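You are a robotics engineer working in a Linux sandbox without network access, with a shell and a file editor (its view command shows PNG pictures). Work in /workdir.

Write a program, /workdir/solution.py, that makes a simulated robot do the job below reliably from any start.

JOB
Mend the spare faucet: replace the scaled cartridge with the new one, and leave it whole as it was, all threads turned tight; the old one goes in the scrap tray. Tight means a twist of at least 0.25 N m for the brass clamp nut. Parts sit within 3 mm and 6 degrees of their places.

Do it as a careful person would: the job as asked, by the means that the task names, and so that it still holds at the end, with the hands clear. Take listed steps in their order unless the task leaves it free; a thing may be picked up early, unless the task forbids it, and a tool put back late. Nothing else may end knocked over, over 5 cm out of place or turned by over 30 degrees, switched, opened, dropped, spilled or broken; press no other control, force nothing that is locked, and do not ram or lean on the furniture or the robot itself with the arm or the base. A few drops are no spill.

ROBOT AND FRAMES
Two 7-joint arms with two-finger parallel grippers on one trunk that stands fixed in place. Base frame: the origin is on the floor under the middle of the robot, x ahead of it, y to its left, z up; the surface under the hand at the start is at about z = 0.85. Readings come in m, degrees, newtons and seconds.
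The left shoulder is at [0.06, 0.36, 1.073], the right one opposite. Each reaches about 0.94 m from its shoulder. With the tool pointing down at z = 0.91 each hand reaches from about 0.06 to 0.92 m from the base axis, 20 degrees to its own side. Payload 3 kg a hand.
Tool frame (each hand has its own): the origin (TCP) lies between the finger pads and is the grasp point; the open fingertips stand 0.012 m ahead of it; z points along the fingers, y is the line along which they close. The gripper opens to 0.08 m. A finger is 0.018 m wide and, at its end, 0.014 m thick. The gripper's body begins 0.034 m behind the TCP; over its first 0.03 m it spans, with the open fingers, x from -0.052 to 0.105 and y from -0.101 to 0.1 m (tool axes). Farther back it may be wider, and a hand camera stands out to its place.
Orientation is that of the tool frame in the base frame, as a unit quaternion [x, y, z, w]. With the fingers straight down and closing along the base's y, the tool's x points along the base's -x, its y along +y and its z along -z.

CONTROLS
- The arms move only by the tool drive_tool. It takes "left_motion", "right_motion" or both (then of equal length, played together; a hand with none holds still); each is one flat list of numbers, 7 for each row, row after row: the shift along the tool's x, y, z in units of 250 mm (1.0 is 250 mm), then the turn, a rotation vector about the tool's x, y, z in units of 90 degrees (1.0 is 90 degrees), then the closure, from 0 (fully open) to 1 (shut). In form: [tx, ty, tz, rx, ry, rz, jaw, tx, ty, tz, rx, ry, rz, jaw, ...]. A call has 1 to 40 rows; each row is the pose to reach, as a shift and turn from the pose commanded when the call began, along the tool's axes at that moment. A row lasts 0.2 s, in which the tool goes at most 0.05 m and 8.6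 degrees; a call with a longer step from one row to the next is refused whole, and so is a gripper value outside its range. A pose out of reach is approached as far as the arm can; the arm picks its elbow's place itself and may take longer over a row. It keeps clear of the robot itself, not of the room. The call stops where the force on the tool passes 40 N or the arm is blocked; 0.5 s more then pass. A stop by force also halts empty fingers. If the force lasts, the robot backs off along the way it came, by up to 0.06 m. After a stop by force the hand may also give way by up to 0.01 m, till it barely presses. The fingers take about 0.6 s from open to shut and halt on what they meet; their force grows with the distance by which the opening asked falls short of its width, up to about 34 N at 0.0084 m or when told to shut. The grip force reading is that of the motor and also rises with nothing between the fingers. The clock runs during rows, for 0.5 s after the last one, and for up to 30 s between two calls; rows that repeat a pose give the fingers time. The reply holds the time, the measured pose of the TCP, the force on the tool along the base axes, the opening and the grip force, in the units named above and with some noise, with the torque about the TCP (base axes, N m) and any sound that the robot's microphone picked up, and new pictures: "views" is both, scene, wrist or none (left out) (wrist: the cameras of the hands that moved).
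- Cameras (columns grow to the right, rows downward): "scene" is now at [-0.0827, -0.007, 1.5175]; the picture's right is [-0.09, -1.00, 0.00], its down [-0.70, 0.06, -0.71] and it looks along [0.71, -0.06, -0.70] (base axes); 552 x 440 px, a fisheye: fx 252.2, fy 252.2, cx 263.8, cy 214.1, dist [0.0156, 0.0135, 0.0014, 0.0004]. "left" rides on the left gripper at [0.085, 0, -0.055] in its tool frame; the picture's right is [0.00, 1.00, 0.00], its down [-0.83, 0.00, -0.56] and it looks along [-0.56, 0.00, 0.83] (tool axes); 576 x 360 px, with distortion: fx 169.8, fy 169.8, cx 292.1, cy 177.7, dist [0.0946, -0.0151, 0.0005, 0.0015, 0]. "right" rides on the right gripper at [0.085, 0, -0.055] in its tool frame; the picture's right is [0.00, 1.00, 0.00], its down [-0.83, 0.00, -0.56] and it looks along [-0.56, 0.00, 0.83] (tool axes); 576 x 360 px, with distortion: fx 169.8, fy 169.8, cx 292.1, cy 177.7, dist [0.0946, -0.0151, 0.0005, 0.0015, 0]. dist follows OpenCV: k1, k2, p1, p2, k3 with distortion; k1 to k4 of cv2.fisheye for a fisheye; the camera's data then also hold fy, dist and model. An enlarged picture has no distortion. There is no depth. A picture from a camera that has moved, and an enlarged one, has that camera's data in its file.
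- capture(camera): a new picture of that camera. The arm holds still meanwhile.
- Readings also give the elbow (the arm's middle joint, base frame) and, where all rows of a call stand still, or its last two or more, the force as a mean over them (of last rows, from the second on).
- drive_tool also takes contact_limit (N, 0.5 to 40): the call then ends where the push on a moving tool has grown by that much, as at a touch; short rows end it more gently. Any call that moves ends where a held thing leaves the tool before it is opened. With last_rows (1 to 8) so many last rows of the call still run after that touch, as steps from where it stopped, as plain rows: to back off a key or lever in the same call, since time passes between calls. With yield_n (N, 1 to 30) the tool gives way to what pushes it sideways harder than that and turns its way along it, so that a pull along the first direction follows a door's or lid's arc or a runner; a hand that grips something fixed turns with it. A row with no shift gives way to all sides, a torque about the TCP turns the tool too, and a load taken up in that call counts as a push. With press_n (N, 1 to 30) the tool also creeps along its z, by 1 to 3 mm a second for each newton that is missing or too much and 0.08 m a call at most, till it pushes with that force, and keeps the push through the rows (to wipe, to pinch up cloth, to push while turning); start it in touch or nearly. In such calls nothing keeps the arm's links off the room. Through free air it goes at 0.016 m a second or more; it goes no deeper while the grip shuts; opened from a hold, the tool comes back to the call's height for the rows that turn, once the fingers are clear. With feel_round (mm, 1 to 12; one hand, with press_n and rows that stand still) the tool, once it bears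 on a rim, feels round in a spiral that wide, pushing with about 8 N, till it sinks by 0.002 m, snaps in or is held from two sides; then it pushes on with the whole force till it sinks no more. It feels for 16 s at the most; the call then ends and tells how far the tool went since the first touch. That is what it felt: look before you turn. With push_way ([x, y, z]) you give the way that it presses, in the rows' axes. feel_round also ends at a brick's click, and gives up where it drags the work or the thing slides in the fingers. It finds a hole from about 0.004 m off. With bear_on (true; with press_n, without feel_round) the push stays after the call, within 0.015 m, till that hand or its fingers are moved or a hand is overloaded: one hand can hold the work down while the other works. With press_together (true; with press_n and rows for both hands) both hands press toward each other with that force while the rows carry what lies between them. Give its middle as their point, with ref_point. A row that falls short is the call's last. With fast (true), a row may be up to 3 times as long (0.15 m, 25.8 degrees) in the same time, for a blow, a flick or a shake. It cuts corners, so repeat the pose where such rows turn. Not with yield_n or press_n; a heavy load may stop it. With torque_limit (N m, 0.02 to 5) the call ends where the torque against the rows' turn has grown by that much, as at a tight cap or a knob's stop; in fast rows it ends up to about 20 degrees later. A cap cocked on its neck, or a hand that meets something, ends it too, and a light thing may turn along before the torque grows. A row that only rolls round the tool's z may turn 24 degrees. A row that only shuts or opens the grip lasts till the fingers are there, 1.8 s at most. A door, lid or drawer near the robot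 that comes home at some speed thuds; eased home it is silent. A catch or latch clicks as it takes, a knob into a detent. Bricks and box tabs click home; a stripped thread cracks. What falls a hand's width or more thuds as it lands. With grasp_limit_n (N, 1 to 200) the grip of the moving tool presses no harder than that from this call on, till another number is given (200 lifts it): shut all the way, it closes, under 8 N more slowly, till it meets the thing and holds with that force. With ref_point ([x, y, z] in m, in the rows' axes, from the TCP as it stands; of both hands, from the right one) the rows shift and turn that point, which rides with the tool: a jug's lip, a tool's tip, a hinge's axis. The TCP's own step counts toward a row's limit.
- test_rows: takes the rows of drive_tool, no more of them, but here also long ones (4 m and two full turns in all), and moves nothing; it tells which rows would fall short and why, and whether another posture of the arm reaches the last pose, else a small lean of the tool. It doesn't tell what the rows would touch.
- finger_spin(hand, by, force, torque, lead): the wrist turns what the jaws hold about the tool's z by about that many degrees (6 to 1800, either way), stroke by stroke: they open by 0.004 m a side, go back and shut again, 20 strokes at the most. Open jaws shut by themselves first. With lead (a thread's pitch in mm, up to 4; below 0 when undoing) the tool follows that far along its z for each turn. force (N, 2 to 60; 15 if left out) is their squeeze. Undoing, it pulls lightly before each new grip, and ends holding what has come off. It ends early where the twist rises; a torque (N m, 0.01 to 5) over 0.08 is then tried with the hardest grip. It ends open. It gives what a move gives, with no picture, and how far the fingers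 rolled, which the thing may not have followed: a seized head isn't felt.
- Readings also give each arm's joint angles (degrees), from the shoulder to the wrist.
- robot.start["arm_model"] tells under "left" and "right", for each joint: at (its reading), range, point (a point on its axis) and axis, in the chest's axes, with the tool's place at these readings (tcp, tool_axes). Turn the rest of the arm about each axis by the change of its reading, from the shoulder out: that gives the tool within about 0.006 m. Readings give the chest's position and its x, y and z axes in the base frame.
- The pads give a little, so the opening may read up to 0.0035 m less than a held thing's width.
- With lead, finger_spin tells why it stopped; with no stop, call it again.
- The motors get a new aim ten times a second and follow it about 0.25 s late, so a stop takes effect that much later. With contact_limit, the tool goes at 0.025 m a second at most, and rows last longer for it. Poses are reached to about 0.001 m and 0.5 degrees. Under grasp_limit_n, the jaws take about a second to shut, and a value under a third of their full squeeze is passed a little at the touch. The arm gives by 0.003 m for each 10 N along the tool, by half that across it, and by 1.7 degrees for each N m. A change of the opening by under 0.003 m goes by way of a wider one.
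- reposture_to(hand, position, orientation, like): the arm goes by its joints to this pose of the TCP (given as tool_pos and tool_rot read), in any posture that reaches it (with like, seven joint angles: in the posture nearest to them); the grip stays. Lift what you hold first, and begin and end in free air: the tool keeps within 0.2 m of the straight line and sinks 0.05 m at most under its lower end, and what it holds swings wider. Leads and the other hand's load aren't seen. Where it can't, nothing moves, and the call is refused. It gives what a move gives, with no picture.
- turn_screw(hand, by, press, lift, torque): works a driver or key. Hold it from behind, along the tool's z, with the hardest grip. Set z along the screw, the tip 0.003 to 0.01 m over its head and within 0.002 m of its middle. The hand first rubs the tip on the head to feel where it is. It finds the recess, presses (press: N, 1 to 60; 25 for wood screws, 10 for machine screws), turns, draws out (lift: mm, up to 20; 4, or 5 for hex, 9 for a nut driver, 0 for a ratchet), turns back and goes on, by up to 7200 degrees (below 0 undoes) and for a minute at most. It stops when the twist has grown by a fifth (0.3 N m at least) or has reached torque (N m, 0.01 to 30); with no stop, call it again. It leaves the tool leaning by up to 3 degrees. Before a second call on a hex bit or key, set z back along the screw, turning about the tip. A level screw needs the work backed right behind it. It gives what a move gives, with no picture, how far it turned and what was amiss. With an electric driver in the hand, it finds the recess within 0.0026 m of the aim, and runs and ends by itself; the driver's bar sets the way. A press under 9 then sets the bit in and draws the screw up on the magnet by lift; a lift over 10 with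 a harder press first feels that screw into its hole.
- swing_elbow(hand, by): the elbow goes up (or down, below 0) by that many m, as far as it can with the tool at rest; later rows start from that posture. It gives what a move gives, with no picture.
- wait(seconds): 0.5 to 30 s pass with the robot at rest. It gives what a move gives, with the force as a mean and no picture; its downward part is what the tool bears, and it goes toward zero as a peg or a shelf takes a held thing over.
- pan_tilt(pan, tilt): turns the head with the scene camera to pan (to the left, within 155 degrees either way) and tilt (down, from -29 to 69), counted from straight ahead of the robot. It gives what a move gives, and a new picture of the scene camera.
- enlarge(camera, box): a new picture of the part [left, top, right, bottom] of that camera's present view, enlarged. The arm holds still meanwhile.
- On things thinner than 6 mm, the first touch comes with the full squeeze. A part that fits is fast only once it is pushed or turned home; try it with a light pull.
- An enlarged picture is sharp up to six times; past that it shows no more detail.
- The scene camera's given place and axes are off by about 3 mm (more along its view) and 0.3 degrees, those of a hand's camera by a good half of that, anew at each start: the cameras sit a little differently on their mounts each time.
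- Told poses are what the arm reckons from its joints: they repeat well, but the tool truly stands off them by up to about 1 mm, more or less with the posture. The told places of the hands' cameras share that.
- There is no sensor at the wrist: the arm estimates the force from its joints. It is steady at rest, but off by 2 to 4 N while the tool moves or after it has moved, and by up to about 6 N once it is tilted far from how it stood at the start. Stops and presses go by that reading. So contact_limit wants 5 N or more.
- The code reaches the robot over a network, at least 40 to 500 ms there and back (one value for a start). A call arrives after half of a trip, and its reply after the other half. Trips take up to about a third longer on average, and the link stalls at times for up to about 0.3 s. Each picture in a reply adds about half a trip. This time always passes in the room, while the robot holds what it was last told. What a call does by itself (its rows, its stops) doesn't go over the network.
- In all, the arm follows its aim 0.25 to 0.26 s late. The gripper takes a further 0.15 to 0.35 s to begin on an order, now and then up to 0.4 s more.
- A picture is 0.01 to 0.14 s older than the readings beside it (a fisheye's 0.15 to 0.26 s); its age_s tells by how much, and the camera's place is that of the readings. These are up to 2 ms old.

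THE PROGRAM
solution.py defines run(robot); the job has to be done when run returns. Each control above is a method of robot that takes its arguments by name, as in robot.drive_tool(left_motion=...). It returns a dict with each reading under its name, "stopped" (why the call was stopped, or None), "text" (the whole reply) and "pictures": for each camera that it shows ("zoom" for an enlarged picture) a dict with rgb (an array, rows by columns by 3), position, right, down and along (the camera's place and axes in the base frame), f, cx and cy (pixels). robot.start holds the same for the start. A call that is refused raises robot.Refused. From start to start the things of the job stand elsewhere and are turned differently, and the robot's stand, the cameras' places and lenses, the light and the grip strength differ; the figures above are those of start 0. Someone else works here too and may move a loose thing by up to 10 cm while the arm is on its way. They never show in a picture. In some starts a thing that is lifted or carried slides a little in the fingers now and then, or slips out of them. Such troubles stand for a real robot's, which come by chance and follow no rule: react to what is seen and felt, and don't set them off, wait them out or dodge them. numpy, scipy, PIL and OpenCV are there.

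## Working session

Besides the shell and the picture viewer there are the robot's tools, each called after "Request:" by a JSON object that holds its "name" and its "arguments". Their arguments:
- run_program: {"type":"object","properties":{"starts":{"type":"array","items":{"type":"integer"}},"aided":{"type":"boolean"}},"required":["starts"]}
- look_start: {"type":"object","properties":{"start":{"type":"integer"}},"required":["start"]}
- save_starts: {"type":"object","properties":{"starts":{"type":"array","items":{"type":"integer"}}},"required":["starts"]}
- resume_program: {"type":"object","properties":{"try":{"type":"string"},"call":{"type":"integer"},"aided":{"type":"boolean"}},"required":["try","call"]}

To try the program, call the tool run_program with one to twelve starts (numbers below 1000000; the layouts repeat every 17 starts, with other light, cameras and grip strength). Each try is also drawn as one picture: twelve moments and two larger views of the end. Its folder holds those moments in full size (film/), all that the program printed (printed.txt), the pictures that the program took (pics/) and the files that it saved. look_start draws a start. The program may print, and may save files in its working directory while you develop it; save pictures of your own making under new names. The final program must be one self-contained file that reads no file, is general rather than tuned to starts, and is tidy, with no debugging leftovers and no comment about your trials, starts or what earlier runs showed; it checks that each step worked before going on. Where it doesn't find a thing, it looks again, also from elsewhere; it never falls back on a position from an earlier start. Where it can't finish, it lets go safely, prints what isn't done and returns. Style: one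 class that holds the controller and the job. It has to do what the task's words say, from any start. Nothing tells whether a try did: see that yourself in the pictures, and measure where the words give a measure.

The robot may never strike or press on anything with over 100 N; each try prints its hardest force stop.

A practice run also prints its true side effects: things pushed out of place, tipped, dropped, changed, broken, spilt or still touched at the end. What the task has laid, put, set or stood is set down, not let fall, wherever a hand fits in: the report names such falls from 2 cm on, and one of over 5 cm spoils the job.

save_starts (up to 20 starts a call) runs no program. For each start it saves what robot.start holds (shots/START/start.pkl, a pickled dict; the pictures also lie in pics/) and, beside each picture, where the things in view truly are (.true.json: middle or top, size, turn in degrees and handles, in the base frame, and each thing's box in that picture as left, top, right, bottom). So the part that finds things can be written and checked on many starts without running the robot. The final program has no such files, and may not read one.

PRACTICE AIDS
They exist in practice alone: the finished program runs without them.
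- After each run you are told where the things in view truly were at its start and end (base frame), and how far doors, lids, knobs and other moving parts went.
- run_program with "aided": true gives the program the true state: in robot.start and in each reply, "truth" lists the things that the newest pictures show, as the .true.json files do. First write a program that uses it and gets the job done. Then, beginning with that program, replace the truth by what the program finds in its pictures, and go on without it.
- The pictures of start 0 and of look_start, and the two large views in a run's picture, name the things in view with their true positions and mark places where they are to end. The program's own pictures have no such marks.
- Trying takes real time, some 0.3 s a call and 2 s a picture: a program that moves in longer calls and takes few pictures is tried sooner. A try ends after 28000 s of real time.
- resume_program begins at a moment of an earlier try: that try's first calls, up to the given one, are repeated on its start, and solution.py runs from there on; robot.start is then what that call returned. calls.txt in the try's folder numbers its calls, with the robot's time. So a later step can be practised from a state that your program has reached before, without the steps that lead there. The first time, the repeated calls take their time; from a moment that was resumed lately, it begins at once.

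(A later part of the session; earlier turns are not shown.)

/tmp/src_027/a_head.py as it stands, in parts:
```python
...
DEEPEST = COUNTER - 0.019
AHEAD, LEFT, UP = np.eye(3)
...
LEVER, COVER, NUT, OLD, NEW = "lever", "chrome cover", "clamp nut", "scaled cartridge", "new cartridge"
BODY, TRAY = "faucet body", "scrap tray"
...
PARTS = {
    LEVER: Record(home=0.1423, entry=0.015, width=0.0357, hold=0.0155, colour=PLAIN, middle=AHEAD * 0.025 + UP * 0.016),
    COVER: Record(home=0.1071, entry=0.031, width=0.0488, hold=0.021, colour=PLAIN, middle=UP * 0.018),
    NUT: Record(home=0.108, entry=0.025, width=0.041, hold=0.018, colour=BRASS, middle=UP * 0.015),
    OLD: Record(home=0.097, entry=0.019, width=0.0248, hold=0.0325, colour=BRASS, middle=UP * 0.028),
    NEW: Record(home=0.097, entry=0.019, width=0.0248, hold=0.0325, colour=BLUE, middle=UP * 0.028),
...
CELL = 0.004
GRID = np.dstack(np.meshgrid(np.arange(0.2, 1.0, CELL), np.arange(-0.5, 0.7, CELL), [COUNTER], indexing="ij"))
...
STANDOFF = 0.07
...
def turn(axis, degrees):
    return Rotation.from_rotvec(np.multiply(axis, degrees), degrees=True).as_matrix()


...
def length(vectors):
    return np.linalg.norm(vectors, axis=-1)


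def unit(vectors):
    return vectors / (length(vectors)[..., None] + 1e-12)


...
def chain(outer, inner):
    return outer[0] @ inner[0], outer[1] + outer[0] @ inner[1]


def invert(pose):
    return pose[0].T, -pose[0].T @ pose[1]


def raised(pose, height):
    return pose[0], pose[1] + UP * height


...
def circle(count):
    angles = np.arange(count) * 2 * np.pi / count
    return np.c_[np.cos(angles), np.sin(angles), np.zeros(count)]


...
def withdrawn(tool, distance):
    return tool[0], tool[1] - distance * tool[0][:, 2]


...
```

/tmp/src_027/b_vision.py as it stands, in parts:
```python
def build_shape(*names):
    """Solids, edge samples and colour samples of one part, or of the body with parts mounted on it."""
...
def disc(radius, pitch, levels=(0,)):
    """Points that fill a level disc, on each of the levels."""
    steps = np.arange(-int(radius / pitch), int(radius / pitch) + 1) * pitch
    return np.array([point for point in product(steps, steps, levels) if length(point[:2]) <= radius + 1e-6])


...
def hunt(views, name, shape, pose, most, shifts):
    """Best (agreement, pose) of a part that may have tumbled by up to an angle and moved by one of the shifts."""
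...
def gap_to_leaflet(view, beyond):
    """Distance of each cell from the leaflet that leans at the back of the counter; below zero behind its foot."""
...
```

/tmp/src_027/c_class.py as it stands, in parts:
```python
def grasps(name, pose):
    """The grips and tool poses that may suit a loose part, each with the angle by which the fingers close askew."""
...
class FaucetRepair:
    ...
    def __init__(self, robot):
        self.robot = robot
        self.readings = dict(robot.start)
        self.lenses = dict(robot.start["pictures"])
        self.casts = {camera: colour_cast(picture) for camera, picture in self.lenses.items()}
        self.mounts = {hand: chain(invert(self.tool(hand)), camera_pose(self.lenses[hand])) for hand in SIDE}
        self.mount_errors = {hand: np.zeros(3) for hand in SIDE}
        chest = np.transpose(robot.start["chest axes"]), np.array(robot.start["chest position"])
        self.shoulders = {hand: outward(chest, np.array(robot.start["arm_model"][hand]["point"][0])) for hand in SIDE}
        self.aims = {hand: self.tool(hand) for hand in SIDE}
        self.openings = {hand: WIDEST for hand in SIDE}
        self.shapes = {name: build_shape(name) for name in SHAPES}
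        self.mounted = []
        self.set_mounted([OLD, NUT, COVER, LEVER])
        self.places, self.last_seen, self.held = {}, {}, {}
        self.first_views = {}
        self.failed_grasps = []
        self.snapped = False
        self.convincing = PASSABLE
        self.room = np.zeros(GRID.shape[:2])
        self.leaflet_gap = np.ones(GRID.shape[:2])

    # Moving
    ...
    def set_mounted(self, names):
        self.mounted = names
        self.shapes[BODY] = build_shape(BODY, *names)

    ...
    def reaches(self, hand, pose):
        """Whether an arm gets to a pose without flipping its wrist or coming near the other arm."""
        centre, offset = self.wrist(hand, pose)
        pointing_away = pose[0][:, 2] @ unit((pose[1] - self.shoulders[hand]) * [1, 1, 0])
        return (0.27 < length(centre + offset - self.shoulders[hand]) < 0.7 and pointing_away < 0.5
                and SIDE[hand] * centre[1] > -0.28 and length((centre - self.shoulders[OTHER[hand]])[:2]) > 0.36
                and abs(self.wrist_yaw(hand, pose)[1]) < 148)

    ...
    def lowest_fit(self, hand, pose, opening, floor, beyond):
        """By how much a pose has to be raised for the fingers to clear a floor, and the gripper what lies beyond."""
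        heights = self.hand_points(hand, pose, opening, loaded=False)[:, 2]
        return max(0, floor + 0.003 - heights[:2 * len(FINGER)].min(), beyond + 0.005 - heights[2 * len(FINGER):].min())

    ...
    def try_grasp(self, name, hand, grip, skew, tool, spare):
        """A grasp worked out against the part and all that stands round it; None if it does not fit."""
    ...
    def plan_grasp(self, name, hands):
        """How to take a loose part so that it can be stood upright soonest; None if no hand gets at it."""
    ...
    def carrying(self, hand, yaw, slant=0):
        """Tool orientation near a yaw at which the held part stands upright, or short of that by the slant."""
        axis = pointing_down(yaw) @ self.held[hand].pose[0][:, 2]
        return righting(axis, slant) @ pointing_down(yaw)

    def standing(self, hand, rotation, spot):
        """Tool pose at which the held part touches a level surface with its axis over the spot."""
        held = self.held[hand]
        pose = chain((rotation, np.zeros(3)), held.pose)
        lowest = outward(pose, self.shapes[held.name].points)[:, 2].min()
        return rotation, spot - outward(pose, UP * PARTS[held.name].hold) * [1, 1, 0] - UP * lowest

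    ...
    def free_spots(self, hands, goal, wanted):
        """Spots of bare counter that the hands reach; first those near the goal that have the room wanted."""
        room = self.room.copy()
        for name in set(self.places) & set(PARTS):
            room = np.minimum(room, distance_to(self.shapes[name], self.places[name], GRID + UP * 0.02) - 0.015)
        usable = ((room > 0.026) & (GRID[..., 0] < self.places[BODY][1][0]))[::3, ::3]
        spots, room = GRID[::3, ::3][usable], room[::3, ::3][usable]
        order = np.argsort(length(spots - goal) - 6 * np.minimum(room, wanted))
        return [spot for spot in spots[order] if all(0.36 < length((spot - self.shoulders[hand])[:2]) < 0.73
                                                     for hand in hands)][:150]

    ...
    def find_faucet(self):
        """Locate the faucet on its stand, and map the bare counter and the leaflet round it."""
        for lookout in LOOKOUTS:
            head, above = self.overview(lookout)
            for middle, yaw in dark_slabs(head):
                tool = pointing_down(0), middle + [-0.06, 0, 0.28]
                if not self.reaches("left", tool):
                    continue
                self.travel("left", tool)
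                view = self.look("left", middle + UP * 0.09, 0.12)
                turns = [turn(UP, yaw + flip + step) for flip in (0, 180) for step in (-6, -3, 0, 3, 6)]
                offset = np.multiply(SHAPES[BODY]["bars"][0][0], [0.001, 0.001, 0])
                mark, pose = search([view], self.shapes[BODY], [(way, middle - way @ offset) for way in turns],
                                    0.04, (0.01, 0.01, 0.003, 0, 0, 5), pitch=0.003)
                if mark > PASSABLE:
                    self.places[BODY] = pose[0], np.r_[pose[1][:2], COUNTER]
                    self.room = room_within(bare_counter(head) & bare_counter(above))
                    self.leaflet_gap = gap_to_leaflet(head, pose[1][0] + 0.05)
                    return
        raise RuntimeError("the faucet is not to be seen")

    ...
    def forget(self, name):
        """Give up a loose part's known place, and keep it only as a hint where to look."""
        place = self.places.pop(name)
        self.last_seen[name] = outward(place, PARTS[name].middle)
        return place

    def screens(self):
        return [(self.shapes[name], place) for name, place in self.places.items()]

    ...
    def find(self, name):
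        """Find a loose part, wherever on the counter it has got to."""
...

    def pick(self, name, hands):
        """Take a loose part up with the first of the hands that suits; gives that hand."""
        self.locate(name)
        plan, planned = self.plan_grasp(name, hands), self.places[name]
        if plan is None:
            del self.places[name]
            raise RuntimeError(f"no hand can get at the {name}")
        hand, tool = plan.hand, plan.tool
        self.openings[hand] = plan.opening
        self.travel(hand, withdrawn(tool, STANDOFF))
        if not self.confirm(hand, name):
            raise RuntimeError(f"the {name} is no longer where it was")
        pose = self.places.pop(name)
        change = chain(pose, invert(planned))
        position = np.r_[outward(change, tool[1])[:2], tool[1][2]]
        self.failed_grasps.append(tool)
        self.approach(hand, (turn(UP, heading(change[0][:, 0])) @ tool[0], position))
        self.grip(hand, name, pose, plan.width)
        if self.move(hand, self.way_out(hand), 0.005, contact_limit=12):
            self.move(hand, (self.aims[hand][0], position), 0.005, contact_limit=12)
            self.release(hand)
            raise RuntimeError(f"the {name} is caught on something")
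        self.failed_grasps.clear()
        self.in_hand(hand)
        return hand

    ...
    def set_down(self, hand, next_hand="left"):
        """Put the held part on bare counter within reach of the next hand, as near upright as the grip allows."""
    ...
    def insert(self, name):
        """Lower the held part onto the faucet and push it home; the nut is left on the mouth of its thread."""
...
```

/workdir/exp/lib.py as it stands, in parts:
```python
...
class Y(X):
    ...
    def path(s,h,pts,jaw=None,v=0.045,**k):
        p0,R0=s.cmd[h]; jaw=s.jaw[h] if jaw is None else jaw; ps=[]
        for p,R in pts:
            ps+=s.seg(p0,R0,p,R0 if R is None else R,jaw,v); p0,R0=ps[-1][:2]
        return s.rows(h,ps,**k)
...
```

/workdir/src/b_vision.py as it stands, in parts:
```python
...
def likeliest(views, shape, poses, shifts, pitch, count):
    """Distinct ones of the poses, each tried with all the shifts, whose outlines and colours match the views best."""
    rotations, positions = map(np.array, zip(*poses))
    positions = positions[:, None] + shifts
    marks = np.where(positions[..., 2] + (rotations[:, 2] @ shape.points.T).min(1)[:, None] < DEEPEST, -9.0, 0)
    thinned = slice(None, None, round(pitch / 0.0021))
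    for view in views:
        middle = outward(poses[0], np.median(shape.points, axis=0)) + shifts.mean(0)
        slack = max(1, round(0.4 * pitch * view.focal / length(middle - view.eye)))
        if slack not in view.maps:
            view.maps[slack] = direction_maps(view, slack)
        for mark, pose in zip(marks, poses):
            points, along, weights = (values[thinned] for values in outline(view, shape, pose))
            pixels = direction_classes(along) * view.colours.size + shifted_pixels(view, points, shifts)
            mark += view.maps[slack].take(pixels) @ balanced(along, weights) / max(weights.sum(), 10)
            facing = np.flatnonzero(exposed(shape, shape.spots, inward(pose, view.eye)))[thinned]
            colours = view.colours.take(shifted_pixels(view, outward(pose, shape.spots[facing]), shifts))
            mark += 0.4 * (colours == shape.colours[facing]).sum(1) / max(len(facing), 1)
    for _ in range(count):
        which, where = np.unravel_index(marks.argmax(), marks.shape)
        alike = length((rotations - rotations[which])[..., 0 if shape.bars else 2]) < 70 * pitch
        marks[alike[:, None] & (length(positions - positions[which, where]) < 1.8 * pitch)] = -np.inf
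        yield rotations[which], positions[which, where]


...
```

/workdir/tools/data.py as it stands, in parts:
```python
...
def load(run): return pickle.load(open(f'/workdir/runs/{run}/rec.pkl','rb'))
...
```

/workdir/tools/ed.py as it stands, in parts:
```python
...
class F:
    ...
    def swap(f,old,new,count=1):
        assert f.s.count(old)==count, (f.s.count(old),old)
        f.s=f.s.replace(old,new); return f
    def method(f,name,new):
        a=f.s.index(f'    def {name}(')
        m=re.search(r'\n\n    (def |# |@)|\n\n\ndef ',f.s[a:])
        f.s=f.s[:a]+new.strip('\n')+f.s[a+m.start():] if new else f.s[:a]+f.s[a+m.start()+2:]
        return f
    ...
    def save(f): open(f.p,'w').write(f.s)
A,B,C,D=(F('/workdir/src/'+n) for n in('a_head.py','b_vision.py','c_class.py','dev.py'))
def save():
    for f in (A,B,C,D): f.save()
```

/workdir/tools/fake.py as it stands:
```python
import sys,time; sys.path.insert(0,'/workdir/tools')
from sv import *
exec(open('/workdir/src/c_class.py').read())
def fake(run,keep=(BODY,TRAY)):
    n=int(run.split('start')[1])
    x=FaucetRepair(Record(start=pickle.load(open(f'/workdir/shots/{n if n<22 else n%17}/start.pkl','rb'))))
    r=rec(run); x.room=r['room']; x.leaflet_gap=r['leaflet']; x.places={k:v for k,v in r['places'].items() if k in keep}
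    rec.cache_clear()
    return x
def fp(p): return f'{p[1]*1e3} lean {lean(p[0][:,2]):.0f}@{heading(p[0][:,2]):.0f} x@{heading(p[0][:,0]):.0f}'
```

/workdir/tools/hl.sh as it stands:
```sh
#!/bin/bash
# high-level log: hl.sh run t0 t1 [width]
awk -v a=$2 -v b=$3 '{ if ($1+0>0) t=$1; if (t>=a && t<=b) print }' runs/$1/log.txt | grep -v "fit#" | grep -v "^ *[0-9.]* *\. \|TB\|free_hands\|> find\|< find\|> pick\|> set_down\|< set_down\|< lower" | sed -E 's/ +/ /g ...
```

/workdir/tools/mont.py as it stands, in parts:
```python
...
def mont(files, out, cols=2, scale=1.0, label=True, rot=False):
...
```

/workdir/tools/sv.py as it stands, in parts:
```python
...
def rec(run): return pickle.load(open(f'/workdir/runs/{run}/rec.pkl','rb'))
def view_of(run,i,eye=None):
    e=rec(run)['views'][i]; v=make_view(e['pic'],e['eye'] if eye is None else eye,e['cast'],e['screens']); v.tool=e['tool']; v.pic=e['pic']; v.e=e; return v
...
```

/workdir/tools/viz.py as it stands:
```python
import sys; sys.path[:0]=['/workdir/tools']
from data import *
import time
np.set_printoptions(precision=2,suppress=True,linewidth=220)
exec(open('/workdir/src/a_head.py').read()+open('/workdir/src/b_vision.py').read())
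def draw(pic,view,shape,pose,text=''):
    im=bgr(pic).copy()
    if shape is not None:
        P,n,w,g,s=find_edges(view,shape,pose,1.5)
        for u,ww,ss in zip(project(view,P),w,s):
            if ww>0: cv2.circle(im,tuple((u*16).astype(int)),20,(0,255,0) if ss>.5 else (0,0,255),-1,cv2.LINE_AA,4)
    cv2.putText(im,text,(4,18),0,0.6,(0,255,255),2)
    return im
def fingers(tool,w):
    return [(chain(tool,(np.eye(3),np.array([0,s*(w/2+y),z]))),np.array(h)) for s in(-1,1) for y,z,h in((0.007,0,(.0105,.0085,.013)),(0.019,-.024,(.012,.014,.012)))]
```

```bash
cd /workdir; cat tools/ed.py | head -40; cat tools/sv.py | head -40; cat > /tmp/front.py <<'E'
import sys; sys.path.insert(0,'/workdir/tools')
from sv import *
import glob
for d in sorted(glob.glob('/workdir/runs/02[167]_*')):
    try: r=pickle.load(open(d+'/rec.pkl','rb'))
    except Exception as e: continue
    room=r['room']; xs=GRID[room>0][:,0]
    xs2=GRID[room>0.012][:,0]
    cols=[GRID[(room[:,j]>0).argmax(),j,0] for j in range(115,215,16)]
    print(d[-12:],round(xs.min(),3),round(xs2.min()-.012,3),np.round(cols,3),np.round(r['places'][BODY][1][:2],2))
E
python3 /tmp/front.py
```

```text
import re
class F:
    def __init__(f,p): f.p=p; f.s=open(p).read()
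    def swap(f,old,new,count=1):
        assert f.s.count(old)==count, (f.s.count(old),old)
        f.s=f.s.replace(old,new); return f
    def method(f,name,new):
        a=f.s.index(f'    def {name}(')
        m=re.search(r'\n\n    (def |# |@)|\n\n\ndef ',f.s[a:])
        f.s=f.s[:a]+new.strip('\n')+f.s[a+m.start():] if new else f.s[:a]+f.s[a+m.start()+2:]
        return f
    def func(f,name,new):
        a=f.s.index(f'\ndef {name}(')+1
        m=re.search(r'\n\n\n|\n\Z',f.s[a:])
        f.s=f.s[:a]+new.strip('\n')+f.s[a+m.start():] if new else f.s[:a]+f.s[a+m.end():]
        return f
    def save(f): open(f.p,'w').write(f.s)
A,B,C,D=(F('/workdir/src/'+n) for n in('a_head.py','b_vision.py','c_class.py','dev.py'))
def save():
    for f in (A,B,C,D): f.save()
# sv.py out cols scale run:v12 run:f7 ...   (views or fits from rec.pkl)
import sys; sys.path[:0]=['/workdir/tools']
from viz import *
import functools
@functools.cache
def rec(run): return pickle.load(open(f'/workdir/runs/{run}/rec.pkl','rb'))
def view_of(run,i,eye=None):
    e=rec(run)['views'][i]; v=make_view(e['pic'],e['eye'] if eye is None else eye,e['cast'],e['screens']); v.tool=e['tool']; v.pic=e['pic']; v.e=e; return v
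def show(spec):
    run,k=spec.split(':'); run=run.replace('s','_start'); n=int(k[1:])
    if k[0]=='v': return [draw(rec(run)['views'][n]['pic'],None,None,None,spec+' '+rec(run)['views'][n]['by'])]
    f=rec(run)['fits'][n]
    return [draw(rec(run)['views'][i]['pic'],view_of(run,i,e),f['shape'],f['pose'],f"{spec} {f['mark']:.2f}") for i,e in zip(f['views'],f['eyes'])]
if __name__=='__main__':
    ims=[cv2.resize(i,(576,358)) if i.shape[0]<400 else np.pad(cv2.resize(i,(358,358)),((0,0),(0,218),(0,0))) for s in sys.argv[4:] for i in show(s)]
    mont(ims,sys.argv[1],int(sys.argv[2]),float(sys.argv[3]))
021_start101 0.34 0.34 [0.34 0.34 0.34 0.34 0.34 0.34 0.34] [0.6  0.09]
021_start105 0.336 0.336 [0.34 0.34 0.34 0.34 0.34 0.34 0.34] [0.66 0.21]
021_start108 0.388 0.388 [0.39 0.39 0.39 0.39 0.39 0.39 0.39] [0.68 0.18]
021_start112 0.436 0.436 [0.44 0.44 0.44 0.44 0.44 0.44 0.44] [0.72 0.03]
021_start113 0.488 0.488 [0.49 0.49 0.49 0.49 0.49 0.49 0.49] [0.76 0.26]
021_start114 0.304 0.304 [0.3  0.3  0.3  0.3  0.72 0.31 0.31] [0.57 0.2 ]
021_start115 0.336 0.336 [0.34 0.34 0.34 0.34 0.34 0.34 0.34] [0.67 0.12]
021_start116 0.344 0.344 [0.34 0.34 0.34 0.34 0.34 0.34 0.34] [0.63 0.14]
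026_start201 0.336 0.336 [0.34 0.34 0.34 0.34 0.34 0.34 0.34] [0.63 0.14]
026_start204 0.436 0.436 [0.44 0.44 0.44 0.44 0.44 0.44 0.44] [0.71 0.09]
026_start205 0.44 0.44 [0.44 0.44 0.44 0.44 0.44 0.44 0.44] [0.74 0.14]
026_start206 0.34 0.34 [0.34 0.34 0.34 0.34 0.34 0.34 0.34] [0.63 0.09]
026_start208 0.384 0.384 [0.38 0.38 0.38 0.38 0.38 0.38 0.38] [0.67 0.15]
026_start209 0.44 0.44 [0.44 0.44 0.44 0.44 0.44 0.44 0.44] [0.72 0.1 ]
026_start211 0.34 0.34 [0.34 0.34 0.34 0.34 0.34 0.34 0.34] [0.63 0.17]
/027_start31 0.336 0.336 [0.34 0.34 0.34 0.34 0.34 0.34 0.34] [0.63 0.14]
/027_start32 0.34 0.34 [0.34 0.34 0.34 0.34 0.34 0.34 0.34] [0.61 0.16]
/027_start33 0.344 0.344 [0.34 0.34 0.34 0.34 0.35 0.35 0.35] [0.6  0.09]
/027_start34 0.436 0.436 [0.44 0.44 0.44 0.44 0.44 0.44 0.44] [0.71 0.09]
/027_start35 0.44 0.44 [0.44 0.44 0.44 0.44 0.44 0.44 0.44] [0.74 0.13]
/027_start36 0.34 0.34 [0.34 0.34 0.34 0.34 0.34 0.34 0.34] [0.62 0.09]
/027_start37 0.336 0.336 [0.34 0.34 0.34 0.34 0.34 0.34 0.34] [0.66 0.21]
/027_start39 0.436 0.436 [0.44 0.44 0.44 0.44 0.44 0.44 0.44] [0.73 0.1 ]
```

```bash
cd /workdir; cat > /tmp/mem.py <<'E'
import sys,time,tracemalloc; sys.path.insert(0,'/workdir/tools')
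from sv import *
run='027_start36'
views=[view_of(run,i) for i in (25,26)]; rec.cache_clear()
target=np.array([.372,-.03,.874])
tracemalloc.start(); t=time.process_time()
m,p=hunt(views,LEVER,build_shape(LEVER),(np.eye(3),target-PARTS[LEVER].middle),180,disc(0.045,0.006,np.arange(-4,6)*0.006))
print(m,p[1],'cpu',time.process_time()-t,'peak MB',tracemalloc.get_traced_memory()[1]/1e6)
E
python3 /tmp/mem.py
python3 - <<'E'
import sys; sys.path.insert(0,'tools')
from ed import *
B.swap('''    rotations, positions = map(np.array, zip(*poses))
    positions = positions[:, None] + shifts
    marks = np.where(positions[..., 2] + (rotations[:, 2] @ shape.points.T).min(1)[:, None] < DEEPEST, -9.0, 0)
''','''    rotations, positions = map(np.array, zip(*poses))
    feet = positions[:, 2] + (rotations[:, 2] @ shape.points.T).min(1)
    marks = np.float32(-9) * (shifts[:, 2] < DEEPEST - feet[:, None])
''')
B.swap('''        alike = length((rotations - rotations[which])[..., 0 if shape.bars else 2]) < 70 * pitch
        marks[alike[:, None] & (length(positions - positions[which, where]) < 1.8 * pitch)] = -np.inf
        yield rotations[which], positions[which, where]
''','''        rotation, position = rotations[which], positions[which] + shifts[where]
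        for alike in np.flatnonzero(length((rotations - rotation)[..., 0 if shape.bars else 2]) < 70 * pitch):
            marks[alike, length(positions[alike] + shifts - position) < 1.8 * pitch] = -np.inf
        yield rotation, position
''')
save()
E
head -8 tools/viz.py; python3 /tmp/mem.py
```

```text
0.9066662690225423 [ 0.39 -0.01  0.88] cpu 32.355903579 peak MB 476.729496
import sys; sys.path[:0]=['/workdir/tools']
from data import *
import time
np.set_printoptions(precision=2,suppress=True,linewidth=220)
exec(open('/workdir/src/a_head.py').read()+open('/workdir/src/b_vision.py').read())
def draw(pic,view,shape,pose,text=''):
    im=bgr(pic).copy()
    if shape is not None:
0.9066662690225423 [ 0.39 -0.01  0.88] cpu 24.515001794 peak MB 82.322841
```

```bash
cd /workdir; cat > /tmp/spots.py <<'E'
import sys; sys.path.insert(0,'/workdir/tools')
from fake import *
import glob
ims=[]
for run in ['021_start101','021_start105','021_start108','021_start112','021_start113','021_start114','021_start115','021_start116','026_start204','026_start206','026_start208','026_start209']:
    x=fake(run)
    im=np.dstack([np.clip(x.room/0.08,0,1)*200+55*(x.room>0)]*3).astype(np.uint8)
    front=GRID[x.room>0][:,0].min()
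    usable=((x.room>0.026)&(GRID[...,0]<x.places[BODY][1][0]))[::3,::3]
    spots,room=GRID[::3,::3][usable],x.room[::3,::3][usable]
    ok=np.array([0.36<length((s-x.shoulders['left'])[:2])<0.73 for s in spots]); spots,room=spots[ok],room[ok]
    def px(p): return tuple(int(v) for v in ((p[:2]-GRID[0,0,:2])/CELL)[::-1])
    o=[]
    for w,r in((0.045,3),(0.08,6)):
        for k,c in((9,(0,0,255)),(0.5,(0,200,0))):
            i=np.argmin(length(spots-x.places[BODY][1])-6*np.minimum(np.minimum(room,k*(spots[:,0]-front)),w))
            cv2.circle(im,px(spots[i]),r+(k==9),c,1); o.append(f'{room[i]*1e3:.0f}/{(spots[i,0]-front)*1e3:.0f}')
    print(run,o)
    cv2.circle(im,px(x.places[BODY][1]),6,(255,0,0),-1)
    ims.append(cv2.resize(im[15:160,60:270][::-1,::-1],None,fx=2,fy=2))
mont(ims,'/workdir/v/a.png',4,1)
E
python3 /tmp/spots.py
```

```text
021_start101 ['52/124', '52/124', '80/88', '68/136']
021_start105 ['39/212', '39/212', '82/152', '86/164']
021_start108 ['46/232', '46/232', '74/208', '74/208']
021_start112 ['47/160', '47/160', '86/136', '76/160']
021_start113 ['47/156', '47/156', '84/120', '72/132']
021_start114 ['48/256', '48/256', '78/124', '67/136']
021_start115 ['40/212', '40/212', '81/188', '81/188']
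021_start116 ['44/168', '44/168', '81/156', '81/156']
026_start204 ['50/124', '50/124', '79/100', '64/136']
026_start206 ['48/124', '48/124', '67/64', '52/124']
026_start208 ['52/272', '52/272', '76/80', '52/272']
026_start209 ['48/168', '48/168', '72/84', '61/156']
```

View /workdir/v/a.png

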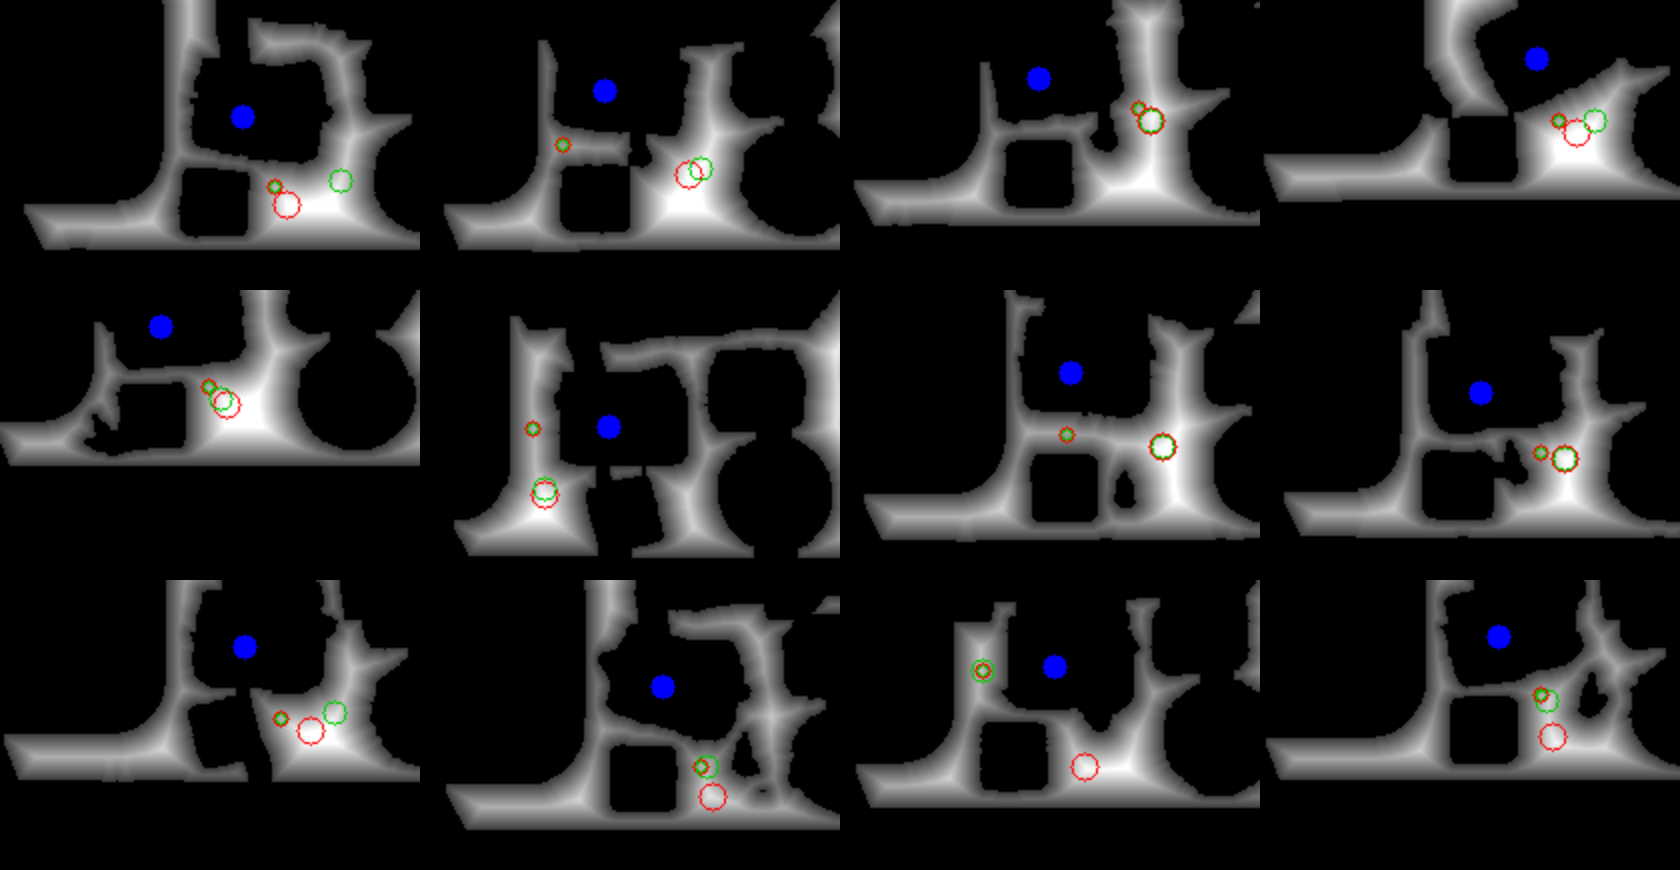

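```bash
cd /workdir; cat > /tmp/nb.py <<'E'
import sys; sys.path.insert(0,'/workdir/tools')
from fake import *
for run,vs,lev,hn in (('027_start33',(88,89),(.47,.05),81),('027_start35',(114,115),(.59,.02),102)):
    x=fake(run); views=[view_of(run,i) for i in vs]; old=rec(run)['fits'][hn]['pose']
    for v in views: 
        print([fp(s[1]) for s in v.screens[1:]]) if v is views[0] else 0
        v.screens=v.screens[:1]+[(x.shapes[BODY],x.places[BODY])]
    m,p=hunt(views,LEVER,x.shapes[LEVER],(np.eye(3),np.r_[lev,.874]-PARTS[LEVER].middle),180,disc(0.045,0.006,np.arange(-4,6)*0.006))
    print(m,fp(p)); x.set_mounted([]); x.places[LEVER]=p; x.places[OLD]=old
    for n,h in((OLD,['right','left']),(LEVER,['left'])):
        t=time.time(); pl=x.plan_grasp(n,h); print(n,pl and (round(pl.cost),pl.hand,fp(pl.tool),pl.width,pl.opening),round(time.time()-t,1))
E
python3 /tmp/nb.py
```

```text
['[604.59  92.67 850.  ] lean 0@0 x@-98', '[405.18 170.58 856.37] lean 0@65 x@0', '[464.24  28.08 849.67] lean 0@79 x@-160', '[463.3  -55.34 850.04] lean 1@143 x@-27', '[ 547.17 -116.27  850.39] lean 1@-149 x@6', '[ 668. -242.  850.] lean 0@0 x@90']
0.37913586581398157 [488.18  61.25 850.08] lean 0@51 x@-154
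scaled cartridge None 1.8
lever (18, 'left', '[488.21  61.28 865.58] lean 180@-79 x@-169', 0.0357, np.float64(0.0557312043612188)) 0.3
['[735.96 133.14 850.  ] lean 0@0 x@-72', '[524.   -12.67 849.94] lean 0@10 x@0', '[631.33  14.68 849.74] lean 2@26 x@159', '[643.59 -67.6  849.74] lean 1@-35 x@21', '[535.56 244.49 850.67] lean 1@-50 x@-49', '[ 770. -240.  850.] lean 0@0 x@90']
0.7304886700456394 [629.96  13.15 855.73] lean 22@-170 x@164
scaled cartridge (277, 'right', '[545.81  51.96 865.  ] lean 180@0 x@-60', None, 0.08) 0.3
lever (9, 'left', '[624.35  12.21 873.32] lean 158@9 x@-16', 0.0357, np.float64(0.05665714447115393)) 0.1
```

```bash
cd /workdir; python3 - <<'E'
import sys; sys.path.insert(0,'tools')
from ed import *
C.swap('''        room = self.room.copy()
        for name in set(self.places) & set(PARTS):
''','''        room = np.minimum(self.room, 0.65 * (GRID[..., 0] - self.front_edge))
        for name in set(self.places) & set(PARTS):
''')
C.swap('''        self.leaflet_gap = np.ones(GRID.shape[:2])
''','''        self.front_edge = 0.0
        self.leaflet_gap = np.ones(GRID.shape[:2])
''')
C.swap('''                    self.leaflet_gap = gap_to_leaflet(head''','''                    self.front_edge = GRID[self.room > 0][:, 0].min(initial=pose[1][0])
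                    self.leaflet_gap = gap_to_leaflet(head''')
C.method('locate','''
    def neighbours(self, name):
        """The loose parts still to be fitted that lie near another, the nearest first."""
        gaps = {other: length(self.places[other][1] - self.places[name][1])
                for other in set(self.places) - {name, OLD, BODY, TRAY}}
        return sorted((other for other in gaps if gaps[other] < 0.14), key=gaps.get)

    def locate(self, name):
        """Find a loose part unless its place is known, and then the parts that it may have knocked aside."""
        known = set(self.places)
        if name not in known:
            self.find(name)
            for other in self.neighbours(name) if self.failed_grasps else []:
                self.forget(other)
        for other in known - set(self.places):
            self.find(other)
''')
C.swap('''    def pick(self, name, hands):''','''    def make_room(self, name, hands):
        """Move a part that keeps the hands from another to a free spot."""
        for other in self.neighbours(name):
            place = self.places.pop(other)
            in_the_way = self.plan_grasp(name, hands) is not None
            self.places[other] = place
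            if in_the_way and self.plan_grasp(other, ["left"]):
                self.set_down(self.pick(other, ["left"]))
                self.locate(other)
                return

    def pick(self, name, hands):''')
C.swap('''            del self.places[name]
            raise RuntimeError(f"no hand can get at the {name}")''','''            self.make_room(name, hands)
            self.places.pop(name, None)
            raise RuntimeError(f"no hand could get at the {name}")''')
save()
E
sed -i 's/x.room=r\[.room.\];/x.room=r["room"]; x.front_edge=GRID[x.room>0][:,0].min();/' tools/fake.py
g(){ tools/hl.sh $1 $2 $3 230 | grep "plan_grasp\|> lower\|taking\|INJECT" | sed -E 's/hand=//; s/tool=//; s/opening=[0-9.]*//; s/< plan_grasp lever//' ; }; g 027_start34 166 1742; echo; g 027_start35 2009 3293
```

```text
 166.2 INJECT lever
the lever slipped out of the fingers; taking the step up again
 216.1  cost=141.7 left [602.9 -11.1 866.7] lean 175.0@169 x@168.5  width=0.0357 TRUE [623. -28. 882.] tilt 145 yaw -41.0
 251.5 > lower left [ 584. -104. 850.] -20 110
 278.6  cost=197.3 left [ 635.7 -174.4 866.7] lean 174.6@-103 x@97.9  width=0.0088 TRUE [ 635. -141. 864.] tilt 90 yaw -73.0
 317.0 > lower left [ 584. -104. 850.] -160 90
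 350.4  cost=184.8 left [ 525.3 -126.9 865.9] lean 178.3@111 x@-159.3  width=0.0088 TRUE [ 557. -118. 864.] tilt 90 yaw -151.0
 391.9 > lower left [ 608. -116. 850.] -40 90
 486.0  cost=180.8 left [558.6 -75.2 865.6] lean 178.7@51 x@141.0  width=0.0088 TRUE [581. -98. 864.] tilt 90 yaw 150.0
 522.5 > lower left [ 608. -116. 850.] -40 90
 548.8  cost=168.8 left [562.3 -78.8 867.5] lean 164.9@-34 x@140.6  width=0.0088 TRUE [ 585. -102. 864.] tilt 90 yaw 150.0
 587.2 > lower left [ 584. -104. 850.] 20 90
 681.5  cost=167.2 left [ 517. -129.7 867.9] lean 160.0@24 x@-159.7  width=0.0088 TRUE [ 549. -121. 864.] tilt 90 yaw -150.0
the lever slipped out of the fingers; taking the step up again
 771.2  cost=273 left [ 577.1 -108.8 867.3] lean 170.0@32 x@30.6  width=0.026 TRUE [ 548. -121. 864.] tilt 90 yaw -149.0
the fingers met something on their way in; taking the step up again
 854.6  cost=307.7 left [ 577.1 -109. 873.6] lean 166.0@106 x@-164.1  width=None TRUE [ 548. -121. 864.] tilt 90 yaw -149.0
 895.4 > lower left [ 584. -104. 850.] 140 90
 944.8  cost=232.3 left [ 586.6 -103.1 867.7] lean 179.8@-132 x@-42.0  width=0.026 TRUE [ 608. -125. 864.] tilt 90 yaw -41.0
 986.9 > lower left [ 584. -104. 850.] -180 90
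1017.5  cost=187.9 left [ 646.2 -113.8 866.1] lean 175.0@-16 x@-8.7  width=0.0088 TRUE [ 615. -104. 864.] tilt 90 yaw 1.0
1058.3 > lower left [ 608. -116. 850.] -40 90
1179.0  cost=172.8 left [563.3 -79.5 866.9] lean 169.9@-34 x@139.9  width=0.0088 TRUE [ 586. -103. 864.] tilt 90 yaw 149.0
1217.5 > lower left [ 584. -104. 850.] 20 90
1245.8  cost=177.1 left [ 524. -128. 866.4] lean 174.8@36 x@-159.4  width=0.0088 TRUE [ 556. -119. 864.] tilt 90 yaw -150.0
1286.9 > lower left [ 584. -104. 850.] 20 90
1314.6  cost=173.5 left [ 524.5 -126.7 867. ] lean 169.9@28 x@-159.5  width=0.0088 TRUE [ 557. -118. 864.] tilt 90 yaw -150.0
1355.8 > lower left [ 584. -104. 850.] 20 90
the lever cannot be brought upright; taking the step up again
1416.0  cost=177.7 left [ 521.9 -128.1 866.4] lean 174.8@36 x@-159.6  width=0.0088 TRUE [ 554. -119. 864.] tilt 90 yaw -150.0
1456.9 > lower left [ 608. -116. 850.] -40 90
1563.8  cost=174.7 left [557.4 -74.9 866.2] lean 174.9@-30 x@140.8  width=0.0088 TRUE [581. -98. 864.] tilt 90 yaw 150.0
1593.5 > lower left [ 584. -104. 850.] 20 90
1622.2  cost=167.6 left [ 516.7 -129.8 867.9] lean 160.0@24 x@-160.0  width=0.0088 TRUE [ 549. -121. 864.] tilt 90 yaw -150.0
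1656.0 > lower left [ 608. -116. 850.] -40 44
1689.3  cost=11.73 left [ 588. -132.6 872. ] lean 167.3@-14 x@-53.8  width=0.0357 TRUE [ 571. -108. 861.] tilt 21 yaw 125.0
1724.5 > lower left [584. -92. 850.] -360 0

2009.2 INJECT lever
the lever slipped out of the fingers; taking the step up again
2055.6  cost=337.2 left [626.7 20.5 865. ] lean 180.0@0 x@71.7  width=None TRUE [644. 48. 865.] tilt 54 yaw -107.0
2092.8 > lower left [632. -92. 850.] 0 90
2153.2  cost=181.4 left [695. -91.2 865.9] lean 178.2@-89 x@0.8  width=0.0088 TRUE [662. -88. 864.] tilt 90 yaw 10.0
2189.1 > lower left [632. -92. 850.] -20 90
2245.3  cost=173.1 left [576.8 -72.2 867. ] lean 169.9@-12 x@160.5  width=0.0088 TRUE [606. -87. 864.] tilt 90 yaw 170.0
2281.4 > lower left [632. -92. 850.] 60 90
2339.0  cost=186.7 left [ 600.3 -147.3 866.4] lean 174.8@76 x@60.6  width=0.0088 TRUE [ 619. -121. 864.] tilt 90 yaw -110.0
2377.4 > lower left [632. -92. 850.] 0 90
2435.6  cost=181.2 left [697.5 -91.1 866.4] lean 177.8@-89 x@0.7  width=0.0088 TRUE [665. -88. 864.] tilt 90 yaw 10.0
2476.0 > lower left [632. -92. 850.] -100 90
2499.3  cost=178.6 left [641.8 -28.9 865.5] lean 178.9@171 x@80.7  width=0.0088 TRUE [633. -61. 864.] tilt 90 yaw 90.0
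2530.2 > lower left [632. -92. 850.] 0 90
the lever cannot be brought upright; taking the step up again
2616.8  cost=182 left [571.3 -92.6 865.6] lean 178.8@91 x@-178.9  width=0.0088 TRUE [603. -96. 864.] tilt 90 yaw -170.0
2653.9 > lower left [632. -92. 850.] 40 90
2709.0  cost=183.3 left [ 586.4 -130. 865.7] lean 178.6@131 x@-139.3  width=0.0088 TRUE [ 613. -112. 864.] tilt 90 yaw -131.0
2748.2 > lower left [632. -92. 850.] 180 90
2809.2  cost=186.9 left [699.8 -91.2 867. ] lean 174.7@-17 x@0.9  width=0.0088 TRUE [667. -88. 864.] tilt 90 yaw 10.0
2847.9 > lower left [632. -92. 850.] -100 90
2876.6  cost=178.1 left [649.9 -37.2 866.1] lean 175.0@-105 x@80.0  width=0.0088 TRUE [641. -69. 864.] tilt 90 yaw 89.0
2912.5 > lower left [632. -92. 850.] 0 90
3079.2  cost=231.9 left [628.3 -98.2 867.1] lean 177.7@99 x@9.1  width=0.026 TRUE [596. -97. 864.] tilt 90 yaw -170.0
the lever is no longer where it was; taking the step up again
3159.2  cost=166.1 left [563.9 -94.1 867.9] lean 160.0@4 x@-179.2  width=0.0088 TRUE [596. -97. 864.] tilt 90 yaw -170.0
3196.5 > lower left [632. -92. 850.] -40 44
3241.8  cost=9.447 left [618.5 -92. 873.3] lean 158.4@-68 x@-42.7  width=0.0357 TRUE [597. -72. 861.] tilt 21 yaw 137.0
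```

```bash
cd /workdir; cat tools/t_relay.py; for r in runs/02[4567]_*; do [ -f $r/log.txt ] && awk -v r=$r '/> (take_off|put_on|scrap)/{lev=($0~/lever/)} lev&&/> lower/{s=s" "$NF} END{if(s!=" 0")print r,s}' $r/log.txt; done
```

```text
from fake import *
import glob
from multiprocessing import Pool
cv2.setNumThreads(1)
RUNS=['026_start205','026_start211','026_start209','024_start29','024_start26','021_start113','026_start201','024_start25']
def lying(x,name,rng):
    sh=x.shapes[name]
    for _ in range(999):
        R=turn(UP,rng.uniform(0,360))@turn(AHEAD,rng.choice([-90,90]))
        c=x.places[BODY][1]+[rng.uniform(-.25,0),rng.uniform(-.25,.12),0]
        p=c-R@PARTS[name].middle*[1,1,0]-UP*(sh.points@R.T)[:,2].min()
        if on_grid(x.room,c)>.03: return R,p
def one(a):
    run,name=a; x=fake(run); rng=np.random.default_rng(2); out=[]
    for trial in range(14):
        x.places[name]=lying(x,name,rng); tr=''
        for n in range(7):
            plan=x.plan_grasp(name,['left','right'])
            if not plan: tr+='N'; break
            h=plan.hand; pose=x.places.pop(name); x.aims[h]=plan.tool; x.openings[h]=0; x.readings[f'{h}_width']=plan.width or plan.opening-.02
            x.held={h:Record(name=name,width=plan.width,pose=chain(invert(plan.tool),pose))}
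            res=[]; x.lower=lambda *a:res.append(a)
            try: x.set_down(h)
            except RuntimeError: print(run,round(plan.cost),h,fp(plan.tool),plan.width,fp(pose),[round(x.lowest_fit(h,x.standing(h,x.carrying(h,0,s),np.zeros(3)),plan.opening,-.0025,-.0015)*1e3,1) for s in (30,38,44,90,100,110,180)],x.room.max(),flush=True); tr+='R'; x.held={}; break
            _,spot,yaw,slant=res[0]
            q=chain(x.standing(h,x.carrying(h,yaw,slant),spot),x.held[h].pose); x.held={}
            tr+=h[0]
            if slant<50: tr+=str(slant); break
            k=0 if name==LEVER else 2
            R=turn(UP,heading(q[0][:,k])-heading(pose[0][:,k]))@pose[0]
            x.places[name]=R,np.r_[q[1][:2],pose[1][2]]
        else: tr+='!'
        out.append(tr)
    return out
if __name__=='__main__':
    names=[{'l':LEVER,'n':NEW,'u':NUT,'c':COVER}[c] for c in sys.argv[1]]
    jobs=list(product(RUNS,names))
    with Pool(2) as P: rs=P.map(one,jobs,1)
    for n in names: print(n,' | '.join(' '.join(r) for j,r in zip(jobs,rs) if j[1]==n))
runs/024_start19  0 0 0
runs/024_start22  0 0 20
runs/024_start24  0 0 38 0
runs/024_start25  0 100 90 90 38 0 0
runs/024_start26  0 0
runs/024_start27  0 90 100 90 90 90 90 44 0 110 100 110 110 90 110 90
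runs/024_start29  0 0 110 100 100 90 90 38
runs/024_start30  0 0
runs/026_start205  0 100 90 90 90 90 90 90 90 90 90 90 90 90 90 90 90 90 90 90 90 90 90 90 90 90 90 90 90 90 90 90 90 90 90 90 90 90 90 90 90 90 90 90 90 90 38
runs/027_start31  0 100 90 0 90 90 44
runs/027_start32  0 90 90 90 44 0 0
runs/027_start33  0 0 0 0
runs/027_start34  0 110 90 90 90 90 90 90 90 90 90 90 90 90 44 0 44
runs/027_start35  0 180 90 0 90 90 90 90 90 90 90 90 90 90 44
runs/027_start36  0 100
runs/027_start37  0 38 0
runs/027_start38  0 0 0
runs/027_start39  0 0 38
```

```bash
cd /workdir; cat > /tmp/why.py <<'E'
import sys; sys.path.insert(0,'/workdir/tools')
from fake import *
x=fake('027_start35'); x.set_mounted([NEW,NUT,COVER]); sh=x.shapes[LEVER]
for yaw in range(0,360,45):
    R=turn(UP,yaw)@turn(LEFT,7)@turn(AHEAD,90); p=np.array([.632,-.092,.85])-R@UP*.0155*[1,1,0]-UP*(sh.points@R.T)[:,2].min()
    x.places[LEVER]=pose=(R,p); o={}
    for grip,skew,tool in grasps(LEVER,pose):
        if grip.width!=.0088 or skew: continue
        tilt=round(np.degrees(np.arcsin(-tool[0][:,2]@unit(R[:,0]*[1,1,0]))),-1); side=int(np.sign(tool[0][:,0]@R[:,0]))
        if (side,tilt) in o or tilt<0: continue
        x.held={}; x.places[LEVER]=pose
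        pl=x.try_grasp(LEVER,'left',grip,0,tool,.02)
        if not pl: o[side,tilt]='reach' if not all(x.reaches('left',w) for w in (tool,raised(withdrawn(tool,STANDOFF),.05))) else 'clear'; continue
        x.held={'left':Record(name=LEVER,width=.0088,pose=chain(invert(pl.tool),pose))}
        sl=next((s for s in range(0,90,2) if x.lowest_fit('left',x.standing('left',x.carrying('left',0,s),np.zeros(3)),.03,-.0025,-.0015)==0),99)
        o[side,tilt]=f'c{pl.cost:.0f}/s{sl}'
    print(yaw,' '.join(f'{s*max(t,1):.0f}:{v}' for (s,t),v in sorted(o.items())))
E
python3 /tmp/why.py
```

```text
0 -1:reach -10:reach -20:reach -30:reach -40:reach -50:reach 1:c2/s84 10:reach 20:reach 30:reach
45 -1:c2/s68 -10:c19/s48 -20:reach -30:reach -40:reach -50:reach 1:clear 10:clear 20:reach 30:reach
90 -1:reach -10:reach -20:reach -30:reach -40:reach -50:reach 1:c0/s84 10:c0/s54 20:c27/s44 30:clear
135 -1:reach -10:reach -20:reach -30:reach -40:reach -50:reach 1:c1/s84 10:c1/s54 20:c4/s44 30:c37/s40
180 -1:c2/s68 -10:c2/s48 -20:c10/s42 -30:c15/s38 -40:reach -50:reach 1:c2/s84 10:c2/s54 20:c5/s44 30:c13/s40
225 -1:c1/s68 -10:c1/s48 -20:c9/s42 -30:c16/s38 -40:c52/s34 -50:c68/s34 1:c2/s84 10:c2/s54 20:c6/s44 30:c57/s40
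270 -1:c0/s68 -10:reach -20:reach -30:reach -40:reach -50:reach 1:reach 10:reach 20:reach 30:reach
315 -1:reach -10:reach -20:reach -30:reach -40:reach -50:reach 1:reach 10:reach 20:reach 30:reach
```

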